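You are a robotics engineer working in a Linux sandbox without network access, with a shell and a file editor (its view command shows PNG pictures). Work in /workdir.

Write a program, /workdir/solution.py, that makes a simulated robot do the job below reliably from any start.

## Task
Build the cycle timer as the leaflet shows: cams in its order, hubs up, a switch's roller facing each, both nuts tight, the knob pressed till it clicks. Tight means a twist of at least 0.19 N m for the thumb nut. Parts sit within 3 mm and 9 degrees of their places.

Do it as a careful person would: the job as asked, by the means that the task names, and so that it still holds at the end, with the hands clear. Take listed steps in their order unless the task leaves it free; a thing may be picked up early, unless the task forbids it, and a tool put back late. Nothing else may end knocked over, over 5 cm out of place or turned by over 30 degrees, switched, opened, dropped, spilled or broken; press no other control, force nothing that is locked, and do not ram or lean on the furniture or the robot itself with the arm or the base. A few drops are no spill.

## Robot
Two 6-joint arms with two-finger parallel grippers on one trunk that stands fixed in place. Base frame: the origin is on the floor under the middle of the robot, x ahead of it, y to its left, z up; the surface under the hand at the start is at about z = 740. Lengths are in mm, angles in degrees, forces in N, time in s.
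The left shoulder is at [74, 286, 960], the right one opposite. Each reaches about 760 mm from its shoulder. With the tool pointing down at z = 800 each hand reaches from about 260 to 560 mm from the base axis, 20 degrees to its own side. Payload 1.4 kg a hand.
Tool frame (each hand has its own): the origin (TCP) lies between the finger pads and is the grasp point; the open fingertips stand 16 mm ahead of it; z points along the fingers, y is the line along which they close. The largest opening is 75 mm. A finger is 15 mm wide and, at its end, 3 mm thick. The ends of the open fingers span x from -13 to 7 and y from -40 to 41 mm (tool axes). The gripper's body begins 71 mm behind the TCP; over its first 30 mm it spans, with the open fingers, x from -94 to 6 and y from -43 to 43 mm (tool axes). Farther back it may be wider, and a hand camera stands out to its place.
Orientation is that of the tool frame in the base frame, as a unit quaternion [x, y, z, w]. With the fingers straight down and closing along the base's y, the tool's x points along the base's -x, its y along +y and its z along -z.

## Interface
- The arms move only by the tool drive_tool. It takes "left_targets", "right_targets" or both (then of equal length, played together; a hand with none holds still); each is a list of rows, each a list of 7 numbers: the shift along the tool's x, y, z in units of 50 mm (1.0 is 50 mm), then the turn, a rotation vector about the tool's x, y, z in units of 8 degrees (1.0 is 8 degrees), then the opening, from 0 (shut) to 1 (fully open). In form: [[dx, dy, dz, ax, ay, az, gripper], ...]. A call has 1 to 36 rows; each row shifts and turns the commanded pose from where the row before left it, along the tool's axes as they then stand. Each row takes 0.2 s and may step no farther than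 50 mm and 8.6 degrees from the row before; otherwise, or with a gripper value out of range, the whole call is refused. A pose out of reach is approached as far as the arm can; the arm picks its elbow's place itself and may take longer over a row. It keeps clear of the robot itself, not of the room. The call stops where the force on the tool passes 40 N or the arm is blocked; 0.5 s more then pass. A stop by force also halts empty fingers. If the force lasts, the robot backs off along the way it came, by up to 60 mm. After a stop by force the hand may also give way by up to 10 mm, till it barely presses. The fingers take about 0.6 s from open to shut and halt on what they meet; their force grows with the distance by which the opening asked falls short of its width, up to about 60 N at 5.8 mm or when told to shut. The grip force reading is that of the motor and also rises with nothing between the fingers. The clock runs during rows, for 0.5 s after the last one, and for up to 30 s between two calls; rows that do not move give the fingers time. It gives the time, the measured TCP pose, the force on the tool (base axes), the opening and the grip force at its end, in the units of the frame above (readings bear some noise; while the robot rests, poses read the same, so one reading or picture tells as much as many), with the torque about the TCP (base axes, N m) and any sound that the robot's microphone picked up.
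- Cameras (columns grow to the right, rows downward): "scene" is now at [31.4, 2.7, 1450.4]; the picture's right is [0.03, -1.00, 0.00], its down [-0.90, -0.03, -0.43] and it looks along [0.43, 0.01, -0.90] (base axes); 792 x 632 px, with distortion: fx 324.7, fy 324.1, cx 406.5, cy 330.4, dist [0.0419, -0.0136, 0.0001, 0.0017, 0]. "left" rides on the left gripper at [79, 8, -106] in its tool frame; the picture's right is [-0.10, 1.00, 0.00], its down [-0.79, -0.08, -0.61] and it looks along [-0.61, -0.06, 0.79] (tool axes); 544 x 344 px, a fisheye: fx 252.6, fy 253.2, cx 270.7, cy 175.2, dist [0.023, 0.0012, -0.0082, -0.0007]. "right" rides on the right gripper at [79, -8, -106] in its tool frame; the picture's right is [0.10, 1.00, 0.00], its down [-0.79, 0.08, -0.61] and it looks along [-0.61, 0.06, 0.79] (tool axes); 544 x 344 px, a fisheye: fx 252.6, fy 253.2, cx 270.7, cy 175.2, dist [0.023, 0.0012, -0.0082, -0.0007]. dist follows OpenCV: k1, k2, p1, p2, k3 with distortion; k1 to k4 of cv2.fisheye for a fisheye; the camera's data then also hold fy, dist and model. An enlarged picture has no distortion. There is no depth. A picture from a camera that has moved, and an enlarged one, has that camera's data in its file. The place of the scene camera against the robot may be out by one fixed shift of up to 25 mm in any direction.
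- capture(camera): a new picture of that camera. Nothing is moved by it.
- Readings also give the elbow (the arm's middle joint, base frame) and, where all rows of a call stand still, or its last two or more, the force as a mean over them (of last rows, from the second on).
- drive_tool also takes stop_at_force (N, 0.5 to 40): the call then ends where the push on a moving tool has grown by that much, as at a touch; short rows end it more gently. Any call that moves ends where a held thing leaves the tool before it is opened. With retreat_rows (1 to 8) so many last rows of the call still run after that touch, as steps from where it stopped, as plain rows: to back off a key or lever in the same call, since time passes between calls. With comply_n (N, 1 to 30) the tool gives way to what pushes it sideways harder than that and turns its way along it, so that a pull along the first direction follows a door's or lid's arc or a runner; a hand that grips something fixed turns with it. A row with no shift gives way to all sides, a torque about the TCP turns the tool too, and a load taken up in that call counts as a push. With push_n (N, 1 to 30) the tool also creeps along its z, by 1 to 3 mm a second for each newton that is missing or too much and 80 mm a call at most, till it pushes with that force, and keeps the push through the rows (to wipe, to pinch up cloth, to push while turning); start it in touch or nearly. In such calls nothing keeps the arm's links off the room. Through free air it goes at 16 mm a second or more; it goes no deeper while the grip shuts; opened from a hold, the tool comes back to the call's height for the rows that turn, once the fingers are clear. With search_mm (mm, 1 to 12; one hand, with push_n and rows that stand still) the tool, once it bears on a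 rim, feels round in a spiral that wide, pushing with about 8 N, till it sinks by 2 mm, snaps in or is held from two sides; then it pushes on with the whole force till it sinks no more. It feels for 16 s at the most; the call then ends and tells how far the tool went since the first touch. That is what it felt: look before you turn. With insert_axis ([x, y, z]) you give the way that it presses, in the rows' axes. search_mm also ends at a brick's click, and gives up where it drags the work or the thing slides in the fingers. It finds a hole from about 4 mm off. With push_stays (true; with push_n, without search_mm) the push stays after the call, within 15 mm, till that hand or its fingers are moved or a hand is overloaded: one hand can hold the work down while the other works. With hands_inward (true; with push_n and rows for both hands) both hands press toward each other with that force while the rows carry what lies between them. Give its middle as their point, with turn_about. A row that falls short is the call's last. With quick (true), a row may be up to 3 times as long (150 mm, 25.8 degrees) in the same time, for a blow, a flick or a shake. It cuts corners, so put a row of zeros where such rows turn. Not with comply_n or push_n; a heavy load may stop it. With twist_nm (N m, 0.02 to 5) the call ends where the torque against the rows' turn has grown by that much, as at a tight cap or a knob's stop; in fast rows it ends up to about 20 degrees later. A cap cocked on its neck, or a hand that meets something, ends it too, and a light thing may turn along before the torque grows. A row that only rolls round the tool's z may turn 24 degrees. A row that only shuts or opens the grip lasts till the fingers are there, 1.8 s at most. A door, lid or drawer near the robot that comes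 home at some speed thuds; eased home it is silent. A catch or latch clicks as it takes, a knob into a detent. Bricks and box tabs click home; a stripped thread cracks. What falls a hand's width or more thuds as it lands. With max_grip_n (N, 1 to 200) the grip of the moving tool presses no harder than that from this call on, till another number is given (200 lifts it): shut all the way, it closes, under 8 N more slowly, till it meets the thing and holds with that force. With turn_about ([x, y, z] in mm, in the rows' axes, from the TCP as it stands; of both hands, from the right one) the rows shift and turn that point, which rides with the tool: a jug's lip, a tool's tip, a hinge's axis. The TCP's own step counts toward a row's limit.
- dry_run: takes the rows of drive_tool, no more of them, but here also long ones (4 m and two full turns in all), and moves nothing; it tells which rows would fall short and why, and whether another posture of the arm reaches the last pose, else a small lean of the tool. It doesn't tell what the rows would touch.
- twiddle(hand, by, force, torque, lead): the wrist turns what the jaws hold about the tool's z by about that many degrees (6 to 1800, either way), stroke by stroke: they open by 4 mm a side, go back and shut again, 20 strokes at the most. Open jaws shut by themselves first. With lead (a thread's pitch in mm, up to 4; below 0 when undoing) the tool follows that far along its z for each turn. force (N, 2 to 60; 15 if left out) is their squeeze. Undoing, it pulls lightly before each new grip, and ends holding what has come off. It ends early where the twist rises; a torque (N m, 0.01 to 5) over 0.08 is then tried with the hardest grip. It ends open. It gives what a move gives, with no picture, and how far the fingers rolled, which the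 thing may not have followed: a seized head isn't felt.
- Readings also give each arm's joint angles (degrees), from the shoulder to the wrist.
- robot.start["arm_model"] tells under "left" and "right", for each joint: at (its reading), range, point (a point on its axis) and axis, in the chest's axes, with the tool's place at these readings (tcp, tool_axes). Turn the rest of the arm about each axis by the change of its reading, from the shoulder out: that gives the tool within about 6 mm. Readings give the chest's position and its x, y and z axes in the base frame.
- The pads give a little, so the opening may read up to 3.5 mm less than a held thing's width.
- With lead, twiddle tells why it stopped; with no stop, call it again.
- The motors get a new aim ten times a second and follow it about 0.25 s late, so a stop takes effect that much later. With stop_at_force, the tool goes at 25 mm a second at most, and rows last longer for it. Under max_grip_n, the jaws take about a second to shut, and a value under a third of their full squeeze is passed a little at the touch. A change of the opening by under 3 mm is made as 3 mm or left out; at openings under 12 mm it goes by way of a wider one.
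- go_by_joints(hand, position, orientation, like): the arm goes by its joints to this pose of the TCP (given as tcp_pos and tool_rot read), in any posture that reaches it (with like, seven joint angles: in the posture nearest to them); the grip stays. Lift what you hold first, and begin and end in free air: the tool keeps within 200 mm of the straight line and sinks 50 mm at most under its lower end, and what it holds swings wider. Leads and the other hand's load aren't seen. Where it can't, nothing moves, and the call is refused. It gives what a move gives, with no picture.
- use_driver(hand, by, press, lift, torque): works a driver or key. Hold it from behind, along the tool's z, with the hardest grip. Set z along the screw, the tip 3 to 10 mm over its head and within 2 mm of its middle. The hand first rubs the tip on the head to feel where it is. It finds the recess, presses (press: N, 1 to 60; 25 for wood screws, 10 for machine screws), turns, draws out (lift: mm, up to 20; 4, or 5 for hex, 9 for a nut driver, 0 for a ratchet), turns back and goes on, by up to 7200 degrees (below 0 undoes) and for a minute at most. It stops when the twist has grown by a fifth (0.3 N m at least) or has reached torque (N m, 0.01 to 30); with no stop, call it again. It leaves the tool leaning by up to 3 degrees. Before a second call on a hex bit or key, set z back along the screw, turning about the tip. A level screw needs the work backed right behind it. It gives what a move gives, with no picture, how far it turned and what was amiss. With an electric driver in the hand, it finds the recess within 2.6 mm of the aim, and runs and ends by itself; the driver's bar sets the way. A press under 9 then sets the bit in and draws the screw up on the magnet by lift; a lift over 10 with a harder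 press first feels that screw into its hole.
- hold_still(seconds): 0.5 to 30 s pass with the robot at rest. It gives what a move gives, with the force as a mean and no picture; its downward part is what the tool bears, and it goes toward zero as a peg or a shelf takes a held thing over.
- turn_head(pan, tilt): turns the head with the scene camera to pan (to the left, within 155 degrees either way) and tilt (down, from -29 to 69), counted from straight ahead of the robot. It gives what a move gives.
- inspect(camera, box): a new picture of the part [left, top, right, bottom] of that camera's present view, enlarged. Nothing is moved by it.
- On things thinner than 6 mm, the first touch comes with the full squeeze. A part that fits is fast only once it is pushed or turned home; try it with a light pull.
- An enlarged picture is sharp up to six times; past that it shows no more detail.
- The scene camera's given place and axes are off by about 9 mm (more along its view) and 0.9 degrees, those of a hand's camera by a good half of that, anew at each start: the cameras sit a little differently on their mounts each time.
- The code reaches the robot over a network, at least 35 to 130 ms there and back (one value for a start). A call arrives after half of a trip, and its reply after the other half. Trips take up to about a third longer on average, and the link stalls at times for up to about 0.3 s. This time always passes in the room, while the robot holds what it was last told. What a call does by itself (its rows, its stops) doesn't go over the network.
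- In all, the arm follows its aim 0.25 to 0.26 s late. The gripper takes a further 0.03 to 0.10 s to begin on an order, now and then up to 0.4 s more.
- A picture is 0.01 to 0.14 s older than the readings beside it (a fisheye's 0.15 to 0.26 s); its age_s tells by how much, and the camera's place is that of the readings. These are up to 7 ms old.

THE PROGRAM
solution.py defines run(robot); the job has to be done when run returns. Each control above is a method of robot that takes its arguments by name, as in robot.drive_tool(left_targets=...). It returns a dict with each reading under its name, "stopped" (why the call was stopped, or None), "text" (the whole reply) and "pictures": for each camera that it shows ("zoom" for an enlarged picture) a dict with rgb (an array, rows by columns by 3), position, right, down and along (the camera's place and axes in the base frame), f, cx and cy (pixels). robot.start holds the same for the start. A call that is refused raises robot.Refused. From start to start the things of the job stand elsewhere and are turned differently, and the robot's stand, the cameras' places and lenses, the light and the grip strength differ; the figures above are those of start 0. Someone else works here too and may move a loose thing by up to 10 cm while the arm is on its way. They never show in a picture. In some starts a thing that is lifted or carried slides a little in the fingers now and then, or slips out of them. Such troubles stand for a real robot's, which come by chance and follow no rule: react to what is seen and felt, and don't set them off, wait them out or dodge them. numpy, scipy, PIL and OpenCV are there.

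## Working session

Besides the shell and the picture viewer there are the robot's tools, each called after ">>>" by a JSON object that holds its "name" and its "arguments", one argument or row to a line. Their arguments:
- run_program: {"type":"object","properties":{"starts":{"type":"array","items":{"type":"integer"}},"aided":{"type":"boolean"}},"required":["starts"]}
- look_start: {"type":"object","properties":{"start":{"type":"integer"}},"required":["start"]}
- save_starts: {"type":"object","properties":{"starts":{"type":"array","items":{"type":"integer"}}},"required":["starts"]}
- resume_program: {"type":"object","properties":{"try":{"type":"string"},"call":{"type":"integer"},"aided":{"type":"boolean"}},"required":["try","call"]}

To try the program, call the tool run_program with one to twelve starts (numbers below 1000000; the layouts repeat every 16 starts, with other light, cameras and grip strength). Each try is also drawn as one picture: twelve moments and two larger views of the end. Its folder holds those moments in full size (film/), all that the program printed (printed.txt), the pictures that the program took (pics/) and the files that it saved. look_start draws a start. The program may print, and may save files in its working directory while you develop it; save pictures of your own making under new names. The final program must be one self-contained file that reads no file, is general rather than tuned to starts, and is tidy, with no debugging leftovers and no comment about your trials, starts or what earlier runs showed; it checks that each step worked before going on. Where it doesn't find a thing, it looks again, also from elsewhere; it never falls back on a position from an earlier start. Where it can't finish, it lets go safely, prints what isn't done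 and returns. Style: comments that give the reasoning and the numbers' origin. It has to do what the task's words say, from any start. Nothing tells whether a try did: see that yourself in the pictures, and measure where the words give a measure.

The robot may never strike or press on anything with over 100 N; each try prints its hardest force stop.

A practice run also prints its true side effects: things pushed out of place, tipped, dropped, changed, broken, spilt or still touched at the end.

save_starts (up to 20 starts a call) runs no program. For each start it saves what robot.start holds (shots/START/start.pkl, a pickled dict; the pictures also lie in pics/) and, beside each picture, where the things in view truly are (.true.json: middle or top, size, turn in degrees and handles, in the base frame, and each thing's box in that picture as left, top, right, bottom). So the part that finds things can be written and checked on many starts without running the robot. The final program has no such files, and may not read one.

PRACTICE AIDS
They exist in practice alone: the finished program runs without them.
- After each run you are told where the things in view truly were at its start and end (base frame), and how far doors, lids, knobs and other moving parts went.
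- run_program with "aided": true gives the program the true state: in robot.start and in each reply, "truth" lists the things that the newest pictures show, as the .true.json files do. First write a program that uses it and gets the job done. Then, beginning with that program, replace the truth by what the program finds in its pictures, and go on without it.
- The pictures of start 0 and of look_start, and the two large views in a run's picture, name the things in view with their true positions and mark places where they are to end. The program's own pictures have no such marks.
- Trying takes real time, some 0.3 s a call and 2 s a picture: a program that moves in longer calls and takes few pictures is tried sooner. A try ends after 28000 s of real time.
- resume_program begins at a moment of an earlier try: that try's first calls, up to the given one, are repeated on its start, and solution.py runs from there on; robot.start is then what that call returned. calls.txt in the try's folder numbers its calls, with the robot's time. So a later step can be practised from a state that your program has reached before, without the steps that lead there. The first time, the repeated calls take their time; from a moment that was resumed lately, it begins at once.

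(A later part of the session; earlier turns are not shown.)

```bash
cd /workdir; cat src/p8_job.py
```

```text
# ---------------------------------------------------------------------------- the job

# The twist at which a nut counts as tight, as it is read: the 0.19 N m asked for, up to
# 0.08 of the wrist's own friction, and a margin.
TIGHT = .34
FIRM = .4       # what is aimed at; much above it the hardest grip slips
SNUG = .13      # more than a free nut ever reads; the lighter grip slips at about 0.2


class Builder:
    def __init__(self, robot):
        self.link, self.world = Link(robot), World()
        self.arms = {side: Arm(self.link, self.world, side) for side in SIDE}
        self.eyes = Eyes(self.link, self.world, self.arms)
        self.steps = None       # those of the leaflet that are still to do

    def prepare(self):
        self.stand_back()
        self.eyes.sight_platform()
        cams = self.eyes.read_leaflet()
        self.eyes.survey()
        if not self.world.frame.mapped:
            raise Trouble('the frame was not found')
        self.eyes.search(lambda: not self.eyes.missing())
        self.steps = seats_in_order(cams)

    def build(self):
        if dbg_restore(self) is None:  # DEV
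            self.prepare()  # DEV
        # FINAL self.prepare()
        while self.steps:
            dbg_checkpoint(self)  # DEV
            self.do_step(*self.steps[0])
            self.steps.pop(0)

    def do_step(self, name, seat):
        self.link.sounds = ''
        for attempts_left in range(7, -1, -1):
            try:
                if attempts_left < 7:
                    self.recover(seat)
                if seat.thing is None:
                    self.fit(self.fetch(name, seat), seat)
                return self.finish(seat)
            except MISHAPS as trouble:
                print(f'At the {name}: {trouble}')
                dbg('TROUBLE', trouble, '' if isinstance(trouble, Trouble) else traceback.format_exc())  # DEV
                if not attempts_left:
                    raise

    def recover(self, seat):
        """Gets the hands empty and clear, to go on with a step afresh."""
        for arm in self.arms.values():
            if not arm.parked:
                arm.confirm_aim()
                arm.set_opening(arm.opening)        # gives a slipping part time to fall
                if arm.has_lost_load() or not arm.load:
                    self.let_go(arm, seat)
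                if not self.rise(arm):      # the fingers have hold of something that is fast
                    self.let_go(arm, seat)
                    self.rise(arm)
                if arm.load:
                    self.put_down(arm)
        frame = self.world.frame
        if frame.last_seen is not None:
            self.stand_back()
            self.eyes.find_frame(frame.last_seen, 110.)
            frame.last_seen = None

    def stand_back(self):
        for arm in self.arms.values():
            arm.park()

    def leave_off(self):
        """Ends with the hands empty and clear, as far as that can be done."""
        for _ in range(3):
            try:
                if self.steps:
                    self.recover(self.steps[0][1])
                return self.stand_back()
            except MISHAPS as trouble:
                print('While clearing the hands:', trouble)

    def let_go(self, arm, seat):
        """Opens the fingers. A part that they had over its seat may well be on it now."""
        thing, arm.load = arm.load, None
        if thing:
            thing.lose(arm.tool, falling=True)
            if thing.target is not None and norm((arm.tool - self.world.place(self.world.frame))[:2, 3]) < 110:
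                seat.thing, thing.seat = thing, thing.target
            dbg_look(self, arm)  # DEV
        if arm.opening < arm.read('width'):
            arm.set_opening(opening_for(arm.read('width'), PLAY_AT_SEAT))

    def rise(self, arm):
        """Straight up out of whatever the hand is in; tells whether it came free."""
        frame, tool = self.world.place(self.world.frame), arm.tool
        near_frame = norm((tool - frame)[:2, 3]) < 130
        height = frame[2, 3] + SHAFT_TOP + 40 if near_frame else self.world.table + HOVER + 12
        for z in np.arange(tool[2, 3], height - 3, 18.) + 18:
            goal = shift(z=min(z, height) - tool[2, 3]) @ tool
            if joint_margin(self.world.joints(arm.side, goal)) < -1:
                break       # no higher at this reach; the way on will lead inward
            arm.glide(goal)
            if arm.tool[2, 3] < goal[2, 3] - 9:
                arm.glide(arm.tool)
                return False
        return True

    # Getting hold of a part.

    def fetch(self, name, seat):
        """Gets a part of that name into a hand that can fit it; gives the arm."""
        for _ in range(12):
            loose = [thing for thing in self.world.named(name) if thing.seat is None]
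            for thing in loose:
                if not thing.mapped and (thing.last_seen is not None or not any(t.mapped for t in loose)):
                    self.eyes.find(thing)
            legs = [(plan(self.world, thing, seat), thing) for thing in loose if thing.mapped]
            leg, thing = min(legs, key=lambda option: option[0][0] if option[0] else np.inf)
            if not leg:
                self.drag(thing)
                continue
            _, side, grasp, spot = leg
            dbg('plan', name, side, 'cost %.1f' % leg[0], grasp.yaw, grasp.tilt, self.world.place(thing)[:2, 3], None if spot is None else spot[:2, 3])  # DEV
            was_calibrated = self.arms[side].calibrated
            arm = self.eyes.ready(side)
            arm.opening = opening_for(grasp.width, PLAY_AT_PICK)
            seen = self.hover(arm, thing, grasp.T) if was_calibrated else None
            if seen is not None and self.pick(arm, thing, grasp, seen):
                if spot is None and thing.kind is thing.kind.upright:
                    return arm
                self.put_down(arm, spot)
        raise Trouble(f'the {name} could not be picked up')

    def hover(self, arm, thing, tool):
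        """Where the part is seen from over the tool's pose; None if the plan has to be made anew."""
        kind, planned = thing.kind, self.world.place(thing)
        arm.travel(arm.joints_for(shift(z=HOVER) @ planned @ tool))
        seen = (self.eyes.measure_fallen if thing.has_fallen else self.eyes.measure)(arm, thing)
        if seen is None:
            thing.lose(planned)
            thing.failed_grasps.append(planned @ tool)
            return None
        if not kind.repeats:
            seen = seen @ pose(rz(yaw_of(inv(seen) @ planned)))
        change = untwist(inv(planned) @ seen)
        if thing.kind is not kind or norm(change[:3]) > 12 or norm(change[3:]) > 7:
            return None
        return pose(rz(change[5]) @ planned[:3, :3], seen[:3, 3])

    def pick(self, arm, thing, grasp, seen):
        """Grips and lifts the part; tells whether it came along."""
        goal = seen @ grasp.T
        arm.glide(shift(z=10) @ goal)
        arm.poise(goal, 6.)
        arm.stroke(6.5, 0. if thing.rest else 1.)       # a light touch finds the table's height
        held = inv(arm.tool) @ seen
        dbg('pick off', untwist(inv(goal) @ arm.tool))  # DEV
        arm.set_opening(0.)
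        dbg('grip', arm.read('width'), grasp.width, arm.read('grasp_force'))  # DEV
        if not -5 < arm.read('width') - grasp.width < 3:
            arm.set_opening(opening_for(grasp.width, PLAY_AT_PICK))
            arm.glide(shift(z=HOVER) @ goal)
            thing.failed_grasps.append(goal)
            return False
        held[1, 3] = inv(grasp.T)[1, 3]     # the fingers have centred it
        arm.load, arm.held = thing, held
        thing.mapped, thing.target, thing.stance = False, None, pose()
        arm.glide(shift(z=HOVER) @ goal)
        self.eyes.measure_load(arm, just_taken=True)
        return True

    def drag(self, thing):
        """Slides a part to a better place under the shut fingertips."""
        dragging = plan_dragging(self.world, thing)
        if not dragging:
            thing.lose(self.world.place(thing))     # it may have been mistaken
            raise Trouble(f'the {thing.name} is out of reach')
        side, touch, way = dragging
        dbg('drag', thing.name, side, self.world.place(thing)[:2, 3], way, 'tilt %.0f' % (180 - tilt_of(touch)))  # DEV
        arm = self.eyes.ready(side)
        arm.opening = AJAR
        seen = self.hover(arm, thing, touch)
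        if seen is not None:
            arm.set_opening(0.)
            arm.glide(shift(z=10) @ seen @ touch)
            arm.poise(seen @ touch, 6.)
            arm.stroke(9., .7)
            arm.drag(way, 5.)
            dbg('dragged', arm.tool[:3, 3], arm.read('force'))  # DEV
            dbg_look(self, arm)  # DEV
            thing.lose(shift(*.7 * way) @ seen, falling=thing.has_fallen or thing.rest > 0)
            arm.glide(shift(z=25) @ arm.tool)

    def put_down(self, arm, spot=None):
        thing, width = arm.load, arm.read('width')
        spot = nearest_spot(self.world, arm) if spot is None else spot
        goal = spot @ inv(arm.held)
        goal = shift(z=max(0, self.world.table - tips_of(goal, width))) @ goal
        dbg('put down', thing.name, spot[:3, 3], 'tilt %.0f' % tilt_of(spot @ thing.kind.lie), self.world.joints(arm.side, goal).round())  # DEV
        arm.travel(arm.joints_for(shift(z=HOVER) @ goal))
        arm.glide(shift(z=-2) @ goal, step=3., may_stop=True)
        self.world.put(thing, arm.tool @ arm.held, (3, 3, 3))
        thing.relays += 1
        if tilt_of(spot) > 5:
            thing.lose(spot, falling=True)
        arm.load = None
        arm.set_opening(opening_for(width, PLAY_AT_PICK))
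        arm.glide(shift(z=HOVER) @ goal)

    # Fitting it.

    def choose_turn(self, arm, seat):
        """The best of the part's right poses for the way it is held, and the height over
        that at which to let go."""
        world, options = self.world, []
        obstacles = world.obstacles()
        for turn in seat_turns(arm.load.kind):
            target = seat.pose @ pose(rz(turn))
            tool = world.place(world.frame) @ target @ inv(arm.held)
            cost, short = seat_cost(obstacles, tool, arm.read('width'), seat.slides, SLACK)
            options.append((cost + reach_cost(world, arm.side, tool, seat.rise, SLACK), turn, short, target))
        cost, _, short, target = min(options)
        dbg('turn cost', cost, 'short', short)  # DEV
        if not np.isfinite(cost):
            raise Trouble(f'the {arm.load.name} is held so that it cannot be fitted')
        return target, short

    def sight(self, arm):
        """Looks at the held part and the frame from one pose, so that the readings' errors
        cancel; gives the frame's pose."""
        self.eyes.measure_load(arm)
        seen = self.eyes.measure(arm, self.world.frame)
        if seen is None:
            self.world.frame.last_seen = self.world.place(self.world.frame)
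            raise Trouble('the frame is not where it was')
        return seen

    def fit(self, arm, seat):
        """Puts the held part over its shaft, pins or stud and lets it go there."""
        thing = arm.load
        target, short = self.choose_turn(arm, seat)
        frame, thing.target = self.world.place(self.world.frame), target

        def at(height, aside=(0., 0.)):
            """The tool's pose with the part that far over its seat."""
            return frame @ shift(*aside, height) @ target @ inv(arm.held)

        def part(q):
            """The part's pose in the frame's axes."""
            return inv(frame) @ self.world.tool(arm.side, q) @ arm.held

        def depth():
            return seat.entry - part(arm.q)[2, 3]
        entry = seat.entry - seat.pose[2, 3]
        arm.travel(arm.joints_for(at(entry + 22)))
        frame = self.sight(arm)
        bias = np.zeros(2)
        for offset in ((0, 0), (0, 0), (-1.6, 0), (1.6, 0), (0, 1.4), (0, -1.4)):
            aside = bias + (rz(yaw_of(inv(frame) @ arm.tool)) @ (*offset, 0))[:2]
            arm.glide(at(entry + 9, aside))
            for look in range(6):
                arm.poise(at(entry - 1.5, aside), 8.)
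                frame = self.sight(arm)
                ahead = part(arm.q + arm.shoulder_turn(arm.q, 1.5 - depth()))
                miss = norm((apply(ahead, seat.holes) - apply(target, seat.holes))[:, :2] - aside, axis=1).max()
                dbg('miss %.2f' % miss, untwist(inv(target) @ ahead), 'height %.1f' % -depth())  # DEV
                if miss < .8 + .15 * look:
                    break
            arm.stroke(8 - depth(), .4)
            frame = self.sight(arm)
            dbg('CONTACT', thing.name, untwist(inv(target) @ part(arm.q)), 'depth %.1f' % depth(), 'cam', (inv(frame @ target) @ arm.tool @ self.world.mounts[arm.side])[:2, 3], offset)  # DEV
            if depth() < seat.sure:
                # A sighting errs mostly along the line of sight. A part that is held up is truly
                # at depth 0, so the depth at which it is seen tells by how much.
                ray = part(arm.q)[:3, 3] - apply(inv(frame) @ arm.tool, EYE)
                bias = np.clip(depth(), -3, 3) * ray[:2] / -ray[2]
                arm.wiggle(at(entry - 6, bias), 4.)
                frame = self.sight(arm)
                dbg('WIGGLED', thing.name, untwist(inv(target) @ part(arm.q)), 'depth %.1f' % depth())  # DEV
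            if depth() > seat.sure:
                break
        else:
            raise Trouble(f'the {thing.name} did not go on')
        if seat.slides:
            arm.glide(at(short - 2), step=8., may_stop=True, stop_at_force=20)
            dbg('slid', untwist(inv(target) @ part(arm.q)), 'short', short, arm.read('force'))  # DEV
            if entry - depth() > short + 8:
                raise Trouble(f'the {thing.name} stuck on its way down')
        arm.load, seat.thing, thing.seat = None, thing, target
        arm.set_opening(opening_for(arm.read('width'), PLAY_AT_SEAT))
        arm.glide(at(entry + 22))

    def finish(self, seat):
        """Makes sure of a part that was let go on its seat, and fastens it if it is to be."""
        thing = seat.thing
        arm = next((arm for arm in self.arms.values() if not arm.parked), None)
        height = self.height_of(arm, seat)[0] if arm else None
        for roll in (0, 80, -80):       # it may be hidden from where the hand is
            if height is None:
                height = self.height_of(self.eyes.overlook(thing, roll), seat)[0]
        if height is None:
            seat.thing = None
            thing.lose(self.world.place(thing), falling=True)
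            raise Trouble(f'the {thing.name} is not on its seat')
        if thing.name == 'thumb nut':
            self.screw_down(seat)
        elif thing.name == 'knob':
            self.press_home(seat)
        elif height > 3:
            raise Trouble(f'the {thing.name} stands {height:.0f} mm over its seat')
        elif thing.name == 'top plate':
            self.world.frame.kind = CLOSED_FRAME

    def height_of(self, arm, seat):
        """How far over its seat a part is seen (None if it is not), and the frame as seen."""
        world, thing = self.world, seat.thing
        view = arm.look(apply(world.place(world.frame), corners_of(world.frame, 5)))
        frame = self.eyes.measure(arm, world.frame, view)
        if frame is None:
            return None, None
        home = inv(world.camera(view)) @ frame @ thing.target
        screens = self.eyes.screens(view, thing)
        fits = [fit_shape(thing.kind.shape, home @ shift(z=z), view, screens, (.5, .5, 3, 1.5, 1.5, 4), 2.)
                for z in np.arange(0, min(seat.entry - seat.pose[2, 3], 15), 1.5)]
        fit = max(fits, key=lambda fit: fit.score)
        if .2 < fit.score < .55:
            fit = nudge(thing.kind.shape, fit, view, screens, (.5, .5, 3, 1.5, 1.5, 4), (.8, .8, 1, 1, 1, 2))
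        height = (inv(home) @ fit.T)[2, 3]
        dbg_fit('seat ' + thing.name, view, thing.kind.shape, fit, screens, untwist(inv(home) @ fit.T), np.array([f.score for f in fits]))  # DEV
        if fit.score < thing.kind.least_score or height < -3:
            return None, frame
        # Under 2 mm it is the fit's own error, except for the parts that are yet to go down.
        thing.seat = thing.target @ shift(z=height if height > 2 or not seat.slides else 0.)
        return height, frame

    def watch(self, arm, seat):
        """The height of a part that is being fastened, and its pose as this arm sees it."""
        height, frame = self.height_of(arm, seat)
        if height is None:
            raise Trouble(f'the {seat.thing.name} was lost from sight')
        return height, frame @ seat.thing.seat

    # The nuts.

    def screw_down(self, seat):
        """Runs a nut down its stud, stroke by stroke, and tightens it."""
        nut = seat.thing
        side, grip, first, last = plan_turning(self.world, nut)
        dbg('turning', side, first, last, rotvec(grip))  # DEV
        arm, wide = self.eyes.ready(side), opening_for(2 * nut.kind.radius, PLAY_AT_NUT)
        arm.opening = wide
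        arm.travel(arm.joints_for(shift(z=15) @ self.world.place(nut) @ pose(rz(first)) @ grip))
        height, axis = self.watch(arm, seat)
        arm.glide(axis @ pose(rz(first)) @ grip, step=8.)
        # The thread's pitch is 1 mm; three turns more are allowed for it to catch.
        for _ in range(int(360 * (height + 3) / (first - last)) + 2):
            self.grip_nut(arm, nut, 30.)
            # On a nut that has come home the fingers slip and walk off it, so near its seat
            # (the height is seen to 2 mm at worst) the stroke is made in short pieces.
            piece = first - last if height > 1.8 + (first - last) / 360 else 29.
            yaw, home = first, False
            while yaw > last and not home:
                arm.orbit(axis @ shift(z=-1), grip, yaw, max(last, yaw - piece))
                yaw, home = max(last, yaw - piece), arm.read('ft_torque')[2] > SNUG
                dbg('turned', first - yaw, untwist(inv(axis @ pose(rz(yaw)) @ grip) @ arm.tool), arm.read('ft_torque'))  # DEV
            arm.set_opening(wide)
            arm.confirm_aim()
            arm.orbit(axis, grip, yaw, first)
            height, axis = self.watch(arm, seat)
            if height < 3 and (home or height < -1.5) and self.wring(arm, nut, axis, grip, first):
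                self.rise(arm)
                return
        raise Trouble('a thumb nut did not come tight')

    def grip_nut(self, arm, nut, force):
        arm.set_opening(0., force)
        if not -5 < arm.read('width') - 2 * nut.kind.radius < 3:
            raise Trouble('the fingers missed a thumb nut')

    def wring(self, arm, nut, axis, grip, first):
        """Turns on in small steps with the hardest grip; tells whether the nut came tight."""
        arm.settle(arm.joints_for(axis @ pose(rz(first)) @ grip))
        self.grip_nut(arm, nut, 200.)
        yaw, torques, most = first, [0.], 0.
        while most < FIRM and first - yaw < 32:
            step = 2. if most < .7 * FIRM else 1.3
            arm.orbit(axis, grip, yaw, yaw - step)
            yaw -= step
            torques.append(arm.read('ft_torque')[2])
            most = max(most, np.mean(torques[-2:]))     # one reading is off by some 0.03
            dbg('wring', first - yaw, arm.read('ft_torque'), arm.read('force'), arm.read('grasp_force'), 'J6', arm.q[5], arm.aim[5] - arm.q[5], untwist(inv(axis @ pose(rz(yaw)) @ grip) @ arm.tool)[:3])  # DEV
        arm.set_opening(opening_for(2 * nut.kind.radius, PLAY_AT_NUT))
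        return most >= TIGHT

    # The knob.

    def press_home(self, seat):
        """Presses the knob with the shut fingertips, harder and harder, till it clicks."""
        knob = seat.thing
        side, goal = plan_pressing(self.world, knob)
        arm, grip = self.eyes.ready(side), inv(self.world.place(knob)) @ goal
        arm.opening = AJAR
        arm.travel(arm.joints_for(shift(z=16) @ goal))
        _, at = self.watch(arm, seat)
        arm.set_opening(0.)
        arm.poise(at @ grip, 6.)
        arm.stroke(6.5, .7)
        touch = arm.q
        for force in range(6, 35, 4):       # push fits take up to 25 N; the robot stops at 40
            last = self.has_clicked()       # one step more makes sure that it is right down
            going = arm.bear_down(touch, force)
            dbg('press', force, arm.read('force'), untwist(inv(at) @ arm.tool @ inv(grip)))  # DEV
            if last or not going or arm.read('force')[2] > 31:
                break
        arm.bear_down(touch, 0.)
        arm.glide(shift(z=16) @ at @ grip)
        arm.set_opening(AJAR)
        if not self.has_clicked():
            raise Trouble('the knob did not click')

    def has_clicked(self):
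        return 'snap' in self.link.sounds or 'click' in self.link.sounds


def run(robot):
    builder = Builder(robot)
    try:
        builder.build()
        print('The cycle timer is built.')
    except MISHAPS as trouble:
        left = ', '.join(name for name, _ in builder.steps) if builder.steps else 'all of it'
        print(f'Stopped, because {trouble}. Not done: {left}.')
    finally:
        dbg('LEAVING', traceback.format_exc()[-1500:])  # DEV
        builder.leave_off()
        dbg_end(builder)  # DEV
```

```bash
cd /workdir; cat src/p4_map.py src/p6_arm.py
```

```text
# ---------------------------------------------------------------------------- the map

class Thing:
    def __init__(self, name, slot):
        self.name, self.slot = name, slot       # slot: where the filter keeps its x, y and yaw
        self.kind = kind = KINDS.get(name)
        self.mapped = False     # it stands on the table at its place in the map
        self.seat = None        # its pose in the frame's axes, once it is fitted
        self.target = None      # the one that it is being fitted to
        self.stance = shift(z=kind.rest if kind else 0.)        # its height and lean over the table
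        self.turn_is_sure = self.has_fallen = False
        self.last_seen = None   # the pose at which it went missing
        self.relays = 0         # how often it has been set down since it was last lost
        self.failed_grasps = []     # the tool's poses at which it was not seen, or not got hold of
        self.not_at = []        # places where a closer look did not bear out a sighting

    @property
    def rest(self):
        return self.stance[2, 3]

    def lose(self, T, falling=False):
        self.mapped, self.seat, self.last_seen, self.relays = False, None, T, 0
        self.has_fallen |= falling
        self.not_at = [] if falling else self.not_at + [T[:2, 3]]

    def may_be(self, kind, T):
        """Whether a sighting can be of this thing. One that has misled twice is not believed again."""
        return (kind in (self.kind.upright.lies if self.has_fallen else [self.kind])
                and sum(norm(T[:2, 3] - xy) < 12 for xy in self.not_at[-6:]) < 2)


class World:
    """One Kalman filter for where the things stand and for what is wrong with the readings.

    For each arm it holds six joint offsets, the sag of shoulder and elbow and a shift of
    the base; then the head camera's error, the table's height and each thing's x, y, yaw.
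    """
    ARM, SCENE, TABLE = {'left': 0, 'right': 11}, 22, 28
    # What the model leaves over in one picture: the gears' play, and the edge fit's own bias.
    PLAY = {'scene': (.5, .5, 1, .1, .1, .1), 'left': (.8, .8, .8, .25, .25, .25)}
    PLAY['right'] = PLAY['left']

    def __init__(self):
        names = ['leaflet'] + [name for name, kind in KINDS.items() for _ in range(kind.count)]
        self.leaflet, *self.things = [Thing(name, 29 + 3 * i) for i, name in enumerate(names)]
        self.platform = Thing('platform', 0)
        self.frame = self.named('frame')[0]
        spread = [2, 2, 2, 2.5, 2.5, 4, 1, 1, 2, 2, 2] * 2 + [15, 15, 20, 1, 1, 1, 4]
        self.P = np.diag(np.square(spread + [1.] * 3 * len(names)))
        self.x = np.zeros(len(self.P))
        self.x[self.TABLE] = 740.
        self.mounts = {}        # each hand's camera in its tool axes
        self.sticks = []        # the poses of the plate's two sticks
        self.found_at = []      # places that are known to be on the table

    def named(self, name):
        return [thing for thing in self.things if thing.name == name]

    @property
    def table(self):
        return self.x[self.TABLE]

    def beyond(self, xy):
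        """How far places lie outside the hull of those at which things were found."""
        hull = ConvexHull(self.found_at).equations
        return (xy @ hull[:, :2].T + hull[:, 2]).max(-1)

    def joint_errors(self, side, q, x):
        errors = x[self.ARM[side]:][:11]
        upper, fore, _ = np.sin(link_angles(np.moveaxis(q, -1, 0)))
        sag = np.zeros_like(q)
        sag[..., 1], sag[..., 2] = errors[6] * (upper + fore) / 1.5, errors[7] * fore
        return errors[:6] + sag

    def tool(self, side, q, x=None):
        """Where the tool truly is when the joints read q."""
        x = self.x if x is None else x
        base = x[self.ARM[side] + 8:][:3]
        return shift(*base) @ forward(side, q + self.joint_errors(side, q, x))

    def joints(self, side, T):
        """What the joints have to read for the tool to be truly at T (or a stack of them)."""
        true = inverse(side, shift(*-self.x[self.ARM[side] + 8:][:3]) @ T)
        return true - self.joint_errors(side, true - self.joint_errors(side, true, self.x), self.x)

    def camera(self, view, x=None):
        x = self.x if x is None else x
        if view.camera == 'scene':
            return view.given_pose @ twist(x[self.SCENE:][:6])
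        return self.tool(view.camera, view.q, x) @ self.mounts[view.camera]

    def place(self, thing, x=None):
        x = self.x if x is None else x
        if thing is self.platform:
            return PLATFORM
        if thing.seat is not None:
            return self.place(self.frame, x) @ thing.seat
        px, py, yaw = x[thing.slot:][:3]
        if thing is self.leaflet:
            return leaflet_pose(px, py, yaw, x[self.TABLE])
        return pose(rz(yaw), (px, py, x[self.TABLE])) @ thing.stance

    def put(self, thing, T, spread=(40, 40, 30)):
        """Forgets where the thing was; it is now about at T."""
        own = slice(thing.slot, thing.slot + 3)
        self.x[own] = *T[:2, 3], yaw_of(T) + (90 if thing is self.leaflet else 0)
        self.P[own, :] = self.P[:, own] = 0
        self.P[own, own] = np.diag(np.square(spread))
        thing.mapped = True

    def lay(self, thing, kind, view, fit):
        """Maps a part that has fallen. It lies flat on the table, unless the picture shows it
        higher or more tilted than the error of a fit accounts for."""
        camera = self.camera(view)
        T, eye = camera @ fit.T, camera[:3, 3]
        if T[2, 3] - self.table < .025 * norm(fit.T[:3, 3]) and tilt_of(T) < 7:
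            T = pose(rz(yaw_of(T)), eye + (T[:3, 3] - eye) * (eye[2] - self.table) / (eye[2] - T[2, 3]))
        thing.kind = kind
        thing.stance = pose(rz(-yaw_of(T)) @ T[:3, :3], (0, 0, max(0, round(T[2, 3] - self.table, 1))))
        self.put(thing, T)

    def linearise(self, view, thing, x):
        """The thing in the camera's axes, and how that moves (in its own) with the state."""
        T = inv(self.camera(view, x)) @ self.place(thing, x)
        own = range(self.SCENE, self.TABLE) if view.camera == 'scene' else range(
            self.ARM[view.camera], self.ARM[view.camera] + 11)
        H = np.zeros((6, len(x)))
        for i in [*own, self.TABLE, *range(thing.slot, thing.slot + 3)]:
            nudged = x.copy()
            nudged[i] += .01
            H[:, i] = untwist(inv(self.camera(view, nudged) @ T) @ self.place(thing, nudged)) / .01
        swing = np.stack([untwist(inv(T) @ twist(d) @ T) / .01 for d in .01 * np.eye(6)], 1)
        noise = swing @ np.diag(np.square(self.PLAY[view.camera])) @ swing.T
        return T, H, noise

    def expect(self, view, thing):
        """Where the picture should show the thing, and the spread of that."""
        T, H, noise = self.linearise(view, thing, self.x)
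        return T, np.sqrt(np.diag(H @ self.P @ H.T + noise))

    def learn(self, view, thing, fit):
        """Takes in a fit, unless it is at odds with a thing that stands on the table."""
        size = thing.kind.radius if thing.kind else 200.
        pixel = norm(fit.T[:3, 3]) / view.f
        # Edges are found a third of a pixel too far in or out, which reads as range and tilt.
        ray = fit.T[:3, :3].T @ fit.T[:3, 3] * (.3 * pixel + .05) / size
        bias = np.diag(np.square([.2, .2, .2] + [deg((.5 * pixel + .15) / size)] * 3))
        bias[:3, :3] += np.outer(ray, ray)
        x = self.x
        for _ in range(3):
            T, H, noise = self.linearise(view, thing, x)
            S = H @ self.P @ H.T + noise + bias + np.linalg.inv(fit.info + 1e-4 * np.eye(6))
            miss = untwist(inv(T) @ fit.T) + H @ (x - self.x)
            gain = self.P @ H.T @ np.linalg.inv(S)
            x = self.x + gain @ miss
        surprise = np.sqrt(miss @ np.linalg.solve(S, miss))
        dbg('learn', thing.name, view.camera, 'score %.2f surprise %.1f' % (fit.score, surprise), miss)  # DEV
        if surprise > 7:
            return False
        self.x, self.P = x, self.P - gain @ S @ gain.T
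        self.P = (self.P + self.P.T) / 2
        return True

    def obstacles(self, without=None):
        """All that the hand has to keep off, but for one thing."""
        frame = self.place(self.frame)
        boxes = [box(PLATFORM @ shift(z=-66), PLATFORM_HALF + (3, 8), 72),
                 box(self.place(self.leaflet) @ shift(0, LEAFLET_HEIGHT / 2, -40),
                     (LEAFLET_WIDTH / 2, LEAFLET_HEIGHT / 2), 42),
                 box(frame @ shift(z=-BASE_HEIGHT), (82, 42), BASE_HEIGHT),
                 box(frame @ shift(SHAFT_X), (0, 0), SHAFT_TOP, 5),
                 box(frame @ shift(6, 33), (0, 0), 7.3, 4.5),
                 box(frame @ shift(-8, 31) @ pose(rz(8)), (10, 2.2), 5.5)]
        for side, sign in SIDE.items():
            boxes += [box(shift(*arm_base(side)[:2], 850), (0, 0), 160, 55),
                      box(frame @ shift(sign * POSTS_X), (0, 0), POSTS_TOP, 5.5),
                      box(frame @ shift(sign * POSTS_X), (0, 0), STUDS_TOP, 3),
                      box(frame @ shift(PINS_X, sign * PINS_Y), (0, 0), PINS_TOP, 2)]
        boxes += [box(stick, (4, 26), 12) for stick in self.sticks]
        for thing in self.things:
            if thing not in (without, self.frame) and (thing.mapped or thing.seat is not None):
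                kind, low, high = thing.kind, thing.kind.outline.min(0), thing.kind.outline.max(0)
                if len(kind.outline) == 4:
                    boxes.append(box(self.place(thing) @ shift(*(low + high) / 2), (high - low) / 2, kind.height))
                else:
                    boxes.append(box(self.place(thing), (0, 0), kind.height, kind.radius))
        return Obstacles(boxes, self.table)


# ---------------------------------------------------------------------------- keeping clear

def box(foot, half, height, rounding=0.):
    """An upright box with rounded sides; with no half sizes, a cylinder."""
    return foot @ shift(z=height / 2), (*half, height / 2), rounding


class Obstacles:
    def __init__(self, boxes, table):
        self.table = table
        self.backs = np.array([inv(centre) for centre, _, _ in boxes])
        self.halves = np.array([half for _, half, _ in boxes])
        self.roundings = np.array([rounding for _, _, rounding in boxes])

    def distances(self, points, which=slice(None)):
        """From each box to each point."""
        backs = self.backs[which]
        out = abs(points @ backs[:, :3, :3].transpose(0, 2, 1) + backs[:, None, :3, 3])
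        out -= self.halves[which, None]
        x, y, z = np.moveaxis(out, -1, 0)
        side = np.hypot(np.maximum(x, 0), np.maximum(y, 0)) + np.minimum(np.maximum(x, y), 0)
        side -= self.roundings[which, None]
        return np.hypot(np.maximum(side, 0), np.maximum(z, 0)) + np.minimum(np.maximum(side, z), 0)

    def clearance(self, T, points):
        """How far the points, given in the axes of T, stay off all boxes (30 at most)."""
        placed = apply(T, points)
        probes = self.distances(placed[::16])       # no point is 45 mm from the nearest probe
        near = np.flatnonzero(probes.min(1) < 75)
        return min(30., self.distances(placed, near).min()) if len(near) else 30.

    def arm_clearance(self, side, q):
        """The same for the forearm, 50 mm in radius, which comes low when the hand leans far."""
        points = forearm(side, q)
        return min(self.distances(points).min(), points[:, 2].min() - self.table) - 50


@lru_cache(maxsize=None)
def hand_points(*openings):
    """Points on the hand, in tool axes, close enough together to catch a pin between them."""
    def line(corners, gap):
        shape = Shape(0., gap)
        shape.edge(corners)
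        return np.vstack([corners[0], shape.points])

    def slab(xs, ys, z):
        return np.array([[x, y, z] for x in xs for y in ys], float)
    finger = [line([[7, 0, 16], [-5.7, 0, 16], [-26.3, 0, -10], [-48.8, 2, -33], [-94, 3, -56]], 4),
              line([[7, 3, 16], [-5.7, 3, 16], [-26.3, 7.7, -10], [-48.8, 17, -33], [-94, 24, -56]], 4),
              line([[-37, 6, -21], [-48.8, 9, -33], [-94, 13, -56]], 5),
              line([[7, 3, 16], [7, 7.7, -11], [7, 19.7, -40], [7, 25, -60], [7, 25, -70]], 4),
              line([[-4, 4, 10], [-8, 7.7, -11], [-12, 19.7, -40], [-15, 25, -60]], 5),
              line([[-28, 14, -25], [-32, 19.7, -40], [-40, 25, -60]], 5)]
    finger = np.vstack([np.vstack(finger) + (0, opening / 2, 0) for opening in openings])
    across = np.arange(-45, 46, 7.5)
    return np.vstack([finger, finger * (1, -1, 1),
                      slab(np.arange(-94, -40, 7.5), across, -56),      # the fingers' racks
                      slab(np.arange(-38, 8, 7.5), across, -69),
                      slab((-94, -60, -25, 7), (-45, 45), -85),
                      *(level(arc(radius, count=12, at=(-44, 0)), z)    # motors and wrist
                        for radius, z in ((32, -105), (32, -130), (38, -160), (48, -200), (48, -245))),
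                      *(slab((25, 50), (-14, 14), z) for z in (-130, -145)),        # camera
                      *(slab((65, 85, 108), (-28, 0, 28), z) for z in (-96, -120, -148))])


def part_points(kind):
    shape = Shape(0., 6.)
    shape.edge(level(kind.outline, 0), True)
    return np.vstack([shape.points, shape.points + (0, 0, kind.height), [[0, 0, 0]]])


# ---------------------------------------------------------------------------- the arms

class Link:
    """The robot, with its newest readings."""

    def __init__(self, robot):
        self.robot, self.readings = robot, robot.start
        self.sounds = ''
        self.readings = dbg_start(robot)  # DEV

    def call(self, control, **arguments):
        try:
            reply = getattr(self.robot, control)(**arguments)
        except self.robot.Refused as refusal:
            raise Refusal(f'{control} was refused: {refusal}') from refusal
        dbg_call(control, arguments, reply)  # DEV
        if 'left_tcp_pos' in reply:
            self.readings = reply
        self.sounds += str(reply.get('heard') or '')
        return reply


def route(world, side, start, goal, points):
    """Waypoints for the joints. The way keeps a wide berth, which narrows only toward ends
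    that are themselves near something."""
    obstacles = world.obstacles()

    def room(q):
        """The hand's and the forearm's to what is mapped, the hand's to whatever may stand on
        the rest of the table; and where the hand is."""
        T = world.tool(side, q)
        return np.array([min(obstacles.clearance(T, points), apply(T, points)[:, 2].min() - world.table),
                         obstacles.arm_clearance(side, q),
                         max(T[2, 3] - world.table - 140, 75 - world.beyond(T[:2, 3]))]), T[:3, 3]

    def rows(a, b):
        return max(norm(forward(side, a)[:3, 3] - forward(side, b)[:3, 3]) / 45, abs(a - b).max() / 8)

    def ways_out(q):
        T = world.tool(side, q)
        inward = (arm_base(side) - T[:3, 3])[:2]
        steps = ((40, 0), (90, 0), (140, 0), (200, 0), (50, 50), (120, 70), (190, 140), (40, -50), (150, -70))
        raised = world.joints(side, np.array([shift(*back * inward / norm(inward), up) @ T
                                              for up, back in steps]))
        return [q, *raised[joint_margin(raised) > 1]]

    @lru_cache(maxsize=None)
    def shortfall(a, b):
        worst = 0.
        for q in np.linspace(stops[a], stops[b], 2 + int(3 * rows(stops[a], stops[b]))):
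            has, here = room(q)
            berth = np.minimum(*(had - 2 + .25 * norm(here - there) for had, there in ends))
            worst = max(worst, *(np.minimum(berth, 25) - has))
        return worst
    ends = room(start), room(goal)
    outs, ins = ways_out(start), ways_out(goal)
    stops = outs + ins
    ways = [(0, i, len(outs) + j, len(outs)) for i in range(len(outs)) for j in range(len(ins))]
    ways.sort(key=lambda way: sum(rows(stops[a], stops[b]) for a, b in zip(way, way[1:])))
    for allowed in (0., 6., 14.):
        for way in ways:
            if all(shortfall(way[k], way[k + 1]) <= allowed for k in (0, 2, 1)):
                dbg('route', way, allowed)  # DEV
                return [stops[k] for k in dict.fromkeys(way)]
    raise Trouble(f'the {side} arm has no free way')


class Arm:
    """Moves one arm by its joints, whose friction decides where it ends up."""
    # How far each joint trails its aim, in degrees.
    LAG = np.array([.35, .9, .5, .45, .45, .4])
    # A dying shake leaves each joint near the middle of its friction band, and the tool
    # within a millimetre. Shoulder and elbow swing against each other to keep the height.
    SHAKE = np.outer([1.5, -1.2, 1, -.8, .65, -.5, .35, -.2, 0, 0], [.8, 1.2, -1, 1, -.9, .9])
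    STIFFNESS = rad([80, 80, 80, 10, 10, 10])       # N m to the degree
    GRIP = 50.      # firm, as all the parts are solid, but the jaws still shut gently

    def __init__(self, link, world, side):
        self.link, self.world, self.side = link, world, side
        self.lens = link.readings['pictures'][side]
        self.given_mount = inv(self.reading) @ View(self.lens, side).given_pose
        world.mounts[side] = self.given_mount
        self.aim = self.q
        self.droop = np.array([0, 0, .2, 0, 0, 0])      # where the joints settle, less their aims
        self.opening = 75.
        self.load, self.held = None, None       # the thing in the fingers, and its pose there
        self.parked = self.calibrated = False
        self.looks = 0

    def read(self, name):
        return self.link.readings[f'{self.side}_{name}']

    @property
    def reading(self):
        return pose(Rotation.from_quat(self.read('tool_rot')).as_matrix(), self.read('tcp_pos'))

    def joints_at(self, reading):
        """The pose is read more finely than the joints, but fails at a stretched elbow."""
        q = inverse(self.side, reading)
        return q if np.isfinite(q).all() else np.array(self.read('joint angles')[:6], float)

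    @property
    def q(self):
        return self.joints_at(self.reading)

    @property
    def tool(self):
        return self.world.tool(self.side, self.q)

    def joints_for(self, T):
        q = self.world.joints(self.side, T)
        if np.min(joint_margin(q)) < -1.5:
            raise Trouble(f'a pose is out of the {self.side} arm\'s reach')
        return q

    def points(self):
        """The hand and its load."""
        hand = hand_points(int(self.read('width') if self.load else self.opening))
        return np.vstack([hand, apply(self.held, part_points(self.load.kind))]) if self.load else hand

    def rows_to(self, q):
        """Rows that take the aim straight to q in joint space, each within the row's limits."""
        for count in range(1, 200):
            path = [forward(self.side, at) for at in np.linspace(self.aim, q, count + 1)]
            steps = np.array([untwist(inv(a) @ b) for a, b in zip(path, path[1:])])
            if norm(steps[:, :3], axis=1).max() < 48 and norm(steps[:, 3:], axis=1).max() < 8.3:
                break
        self.aim = np.array(q, float)
        return [[*step, self.opening / 75] for step in (steps / (50, 50, 50, 8, 8, 8)).tolist()]

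    def drive(self, aims, may_stop=False, **options):
        """Plays the joints' aims; tells whether all of them were played."""
        rows = [row for q in aims for row in self.rows_to(q)]
        for first in range(0, len(rows), 36):
            reply = self.link.call('drive_tool', **{f'{self.side}_targets': rows[first:first + 36]}, **options)
            if reply['stopped']:
                self.aim = self.q
                if may_stop and not self.has_lost_load():
                    return False
                raise Trouble(f'the {self.side} arm was stopped: {reply["stopped"]}')
            if 'short by' in reply['text'] and first + 36 >= len(rows):
                self.confirm_aim()
        dbg_joints(self)  # DEV
        return True

    def has_lost_load(self):
        return self.load is not None and self.read('width') < 10       # the thinnest part is 18

    def confirm_aim(self):
        """Rows only add to the robot's aim, which is not told, and which shifts at a stop or
        under a grip on something fast. A move by joints sets it outright. If that is refused,
        the aim as reckoned has to do; it is off by a few millimetres at most."""
        q = self.q
        T = forward(self.side, q)
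        with suppress(Refusal):
            reply = self.link.call('go_by_joints', hand=self.side, position=T[:3, 3].tolist(),
                                   orientation=Rotation.from_matrix(T[:3, :3]).as_quat().tolist())
            self.aim = q
            if reply['stopped']:
                raise Trouble(f'the {self.side} arm was stopped: {reply["stopped"]}')

    def lead(self, q, motion):
        """The aim that brings the joints to q when they move that way."""
        return q - self.droop + self.LAG * np.tanh(motion / .25)

    def travel(self, q):
        self.confirm_aim()
        stops = route(self.world, self.side, self.q, q, self.points())
        self.parked = False
        self.drive(stops[1:-1] + [self.lead(q, q - stops[-2])] * 2)

    def glide(self, goal, step=15., **options):
        """Straight to the true pose goal. The first row is short, for the joints to break away."""
        start = self.tool
        move = untwist(inv(start) @ goal)
        count = int(max(norm(move[:3]) / step, norm(move[3:]) / 5)) + 1
        shares = np.r_[0, .25, 1:count + 1] / count
        path = self.joints_for(np.array([start @ twist(share * move) for share in shares]))
        aims = self.lead(path[1:], np.diff(path, axis=0) / np.diff(shares)[:, None])
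        return self.drive([*aims, aims[-1]], **options)

    def settle(self, q):
        self.drive(q - self.droop + self.SHAKE)
        dbg('settle', self.q - q, 'droop', self.droop, 'at', q.round())  # DEV
        self.droop += .35 * np.clip(self.q - q, -.5, .5)

    def shoulder_turn(self, q, drop):
        """The turn of the shoulder alone that lowers the tool by so much."""
        reach = norm((forward(self.side, q)[:3, 3] - arm_base(self.side))[:2]) - 20
        return np.array([0, deg(drop / reach), 0, 0, 0, 0])

    def poise(self, goal, above):
        """Settles where a stroke of the shoulder leads to the goal."""
        q = self.joints_for(goal)
        self.settle(q - self.shoulder_turn(q, above))

    def stroke(self, drop, lean=0.):
        """Goes down from a settled pose. Friction holds the other joints exactly where they
        are, which no move of them all could match. The shoulder goes on by lean degrees, or
        less within a reach of 350 mm, where a degree (6 mm there) presses harder."""
        turn = self.shoulder_turn(self.q, drop) + lean * np.minimum(self.shoulder_turn(self.q, 6.), 1)
        aims = np.tile(self.aim, (5, 1))
        aims[:, 1] = self.lead(self.q + np.outer([.25, .5, .75, 1, 1], turn), 10 * turn)[:, 1]
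        before = self.q  # DEV
        self.drive(aims, may_stop=True)
        dbg('stroke', turn[1], self.q - before, 'aim', self.aim[1] - self.q[1], self.read('force'))  # DEV

    def orbit(self, axis, grip, start, end, **options):
        """Turns the hand about the z of axis; grip is its pose in those axes at yaw 0."""
        yaws = np.linspace(start, end, int(abs(end - start) / 7.5) + 2)
        path = self.joints_for(np.array([axis @ pose(rz(yaw)) @ grip for yaw in yaws]))
        aims = self.lead(path, np.gradient(path, axis=0))
        return self.drive([*aims, aims[-1]], **options)

    def loaded(self, q, force):
        """The aim past q at which fingertips that are held up there press straight down: each
        joint takes its share. Merely aiming lower would also push them sideways."""
        heights = [apply(forward(self.side, q + d), PAD[1])[2] for d in np.vstack([np.zeros(6), .01 * np.eye(6)])]
        torques = force * deg(heights[0] - np.array(heights[1:])) / .01 / 1000
        return self.lead(q, torques) + torques / self.STIFFNESS

    def bear_down(self, q, force):
        aim = self.loaded(q, force)
        return self.drive([(self.aim + aim) / 2, aim, aim], may_stop=True)

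    def drag(self, way, force):
        """Moves the fingertips level by way while they press down."""
        shares = np.linspace(0, 1, int(norm(way) / 6) + 2)
        path = self.joints_for(np.array([shift(*share * way) @ self.tool for share in shares]))
        aims = np.array([self.loaded(q, force) for q in path]) + self.LAG * np.tanh(np.gradient(path, axis=0) / .25)
        return self.drive([aims[0], *aims, aims[-1]], may_stop=True)

    def wiggle(self, goal, radius, turn=0.):
        """Circles about a goal that is blocked, in a widening spiral, to let a hole find its
        pin. The shoulder keeps leaning on it."""
        phases = np.arange(0, 1081, 45)
        sizes = np.linspace(.3, 1, len(phases))
        path = self.joints_for(np.array([goal] + [
            shift(*goal[:3, 3] + size * radius * rz(phase)[0]) @ pose(rz(size * turn * np.sin(rad(.7 * phase)))
                                                                      @ goal[:3, :3])
            for phase, size in zip(phases, sizes)] + [goal]))
        motion = 8 * np.diff(path, axis=0)
        motion[:, 1] = 1
        return self.drive(self.lead(path[1:], motion), may_stop=True)

    def set_opening(self, opening, force=GRIP):
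        """Fingertips that bear on the table can jar on it as they start. The stop that this
        brings takes the load off them, so that they then go through."""
        self.opening = opening
        if not self.drive([self.aim] * 2, may_stop=True, max_grip_n=force):
            self.drive([self.aim] * 2, max_grip_n=force)

    def look(self, points):
        """An enlarged picture of the points. Boxes under 90 pixels would show no more."""
        uv = to_pixels(self.lens, apply(inv(self.tool @ self.world.mounts[self.side]), points))
        size = np.array(self.lens['rgb'].shape[1::-1])
        low, high = np.clip(uv.min(0) - 6, 0, size), np.clip(uv.max(0) + 6, 0, size)
        half = np.minimum(max(45, (high - low).max() / 2), size / 2)
        centre = np.clip((low + high) / 2, half, size - half)
        reply = self.link.call('inspect', camera=self.side,
                               box=np.r_[centre - half, centre + half].astype(int).tolist())
        view = View(reply['pictures']['zoom'], self.side, width=self.read('width'))
        view.q = self.joints_at(view.given_pose @ inv(self.given_mount))
        return view

    def park(self):
        """Folded away to its own side, out of the other arm's way and the head camera's."""
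        if not self.parked:
            q = np.array([95. * SIDE[self.side], -10, 100, 80, 0, 0])
            if self.world.frame.mapped:
                self.travel(q)
            else:       # at the start the hands are above everything
                self.drive([q, q])
            self.parked = True

    def find_mount(self):
        """The camera sits some millimetres off its given place; the fingers show where."""
        shape = fingers_shape(round(self.read('width'), 1))
        view = self.look(apply(self.tool, shape.points[shape.points[:, 2] > -25]))
        fits = [fit_shape(shape, inv(self.given_mount) @ shift(*offset), view, (), (8, 8, 8, .3, .3, .3), 5.)
                for offset in product((0, -8, 8), repeat=3)]
        fit = max(fits, key=lambda fit: fit.score)
        dbg_fit('fingers', view, shape, fit, (), untwist(inv(self.given_mount) @ inv(fit.T)))  # DEV
        if fit.score > .5:
            self.world.mounts[self.side] = inv(fit.T)
        return fit.score > .5
```

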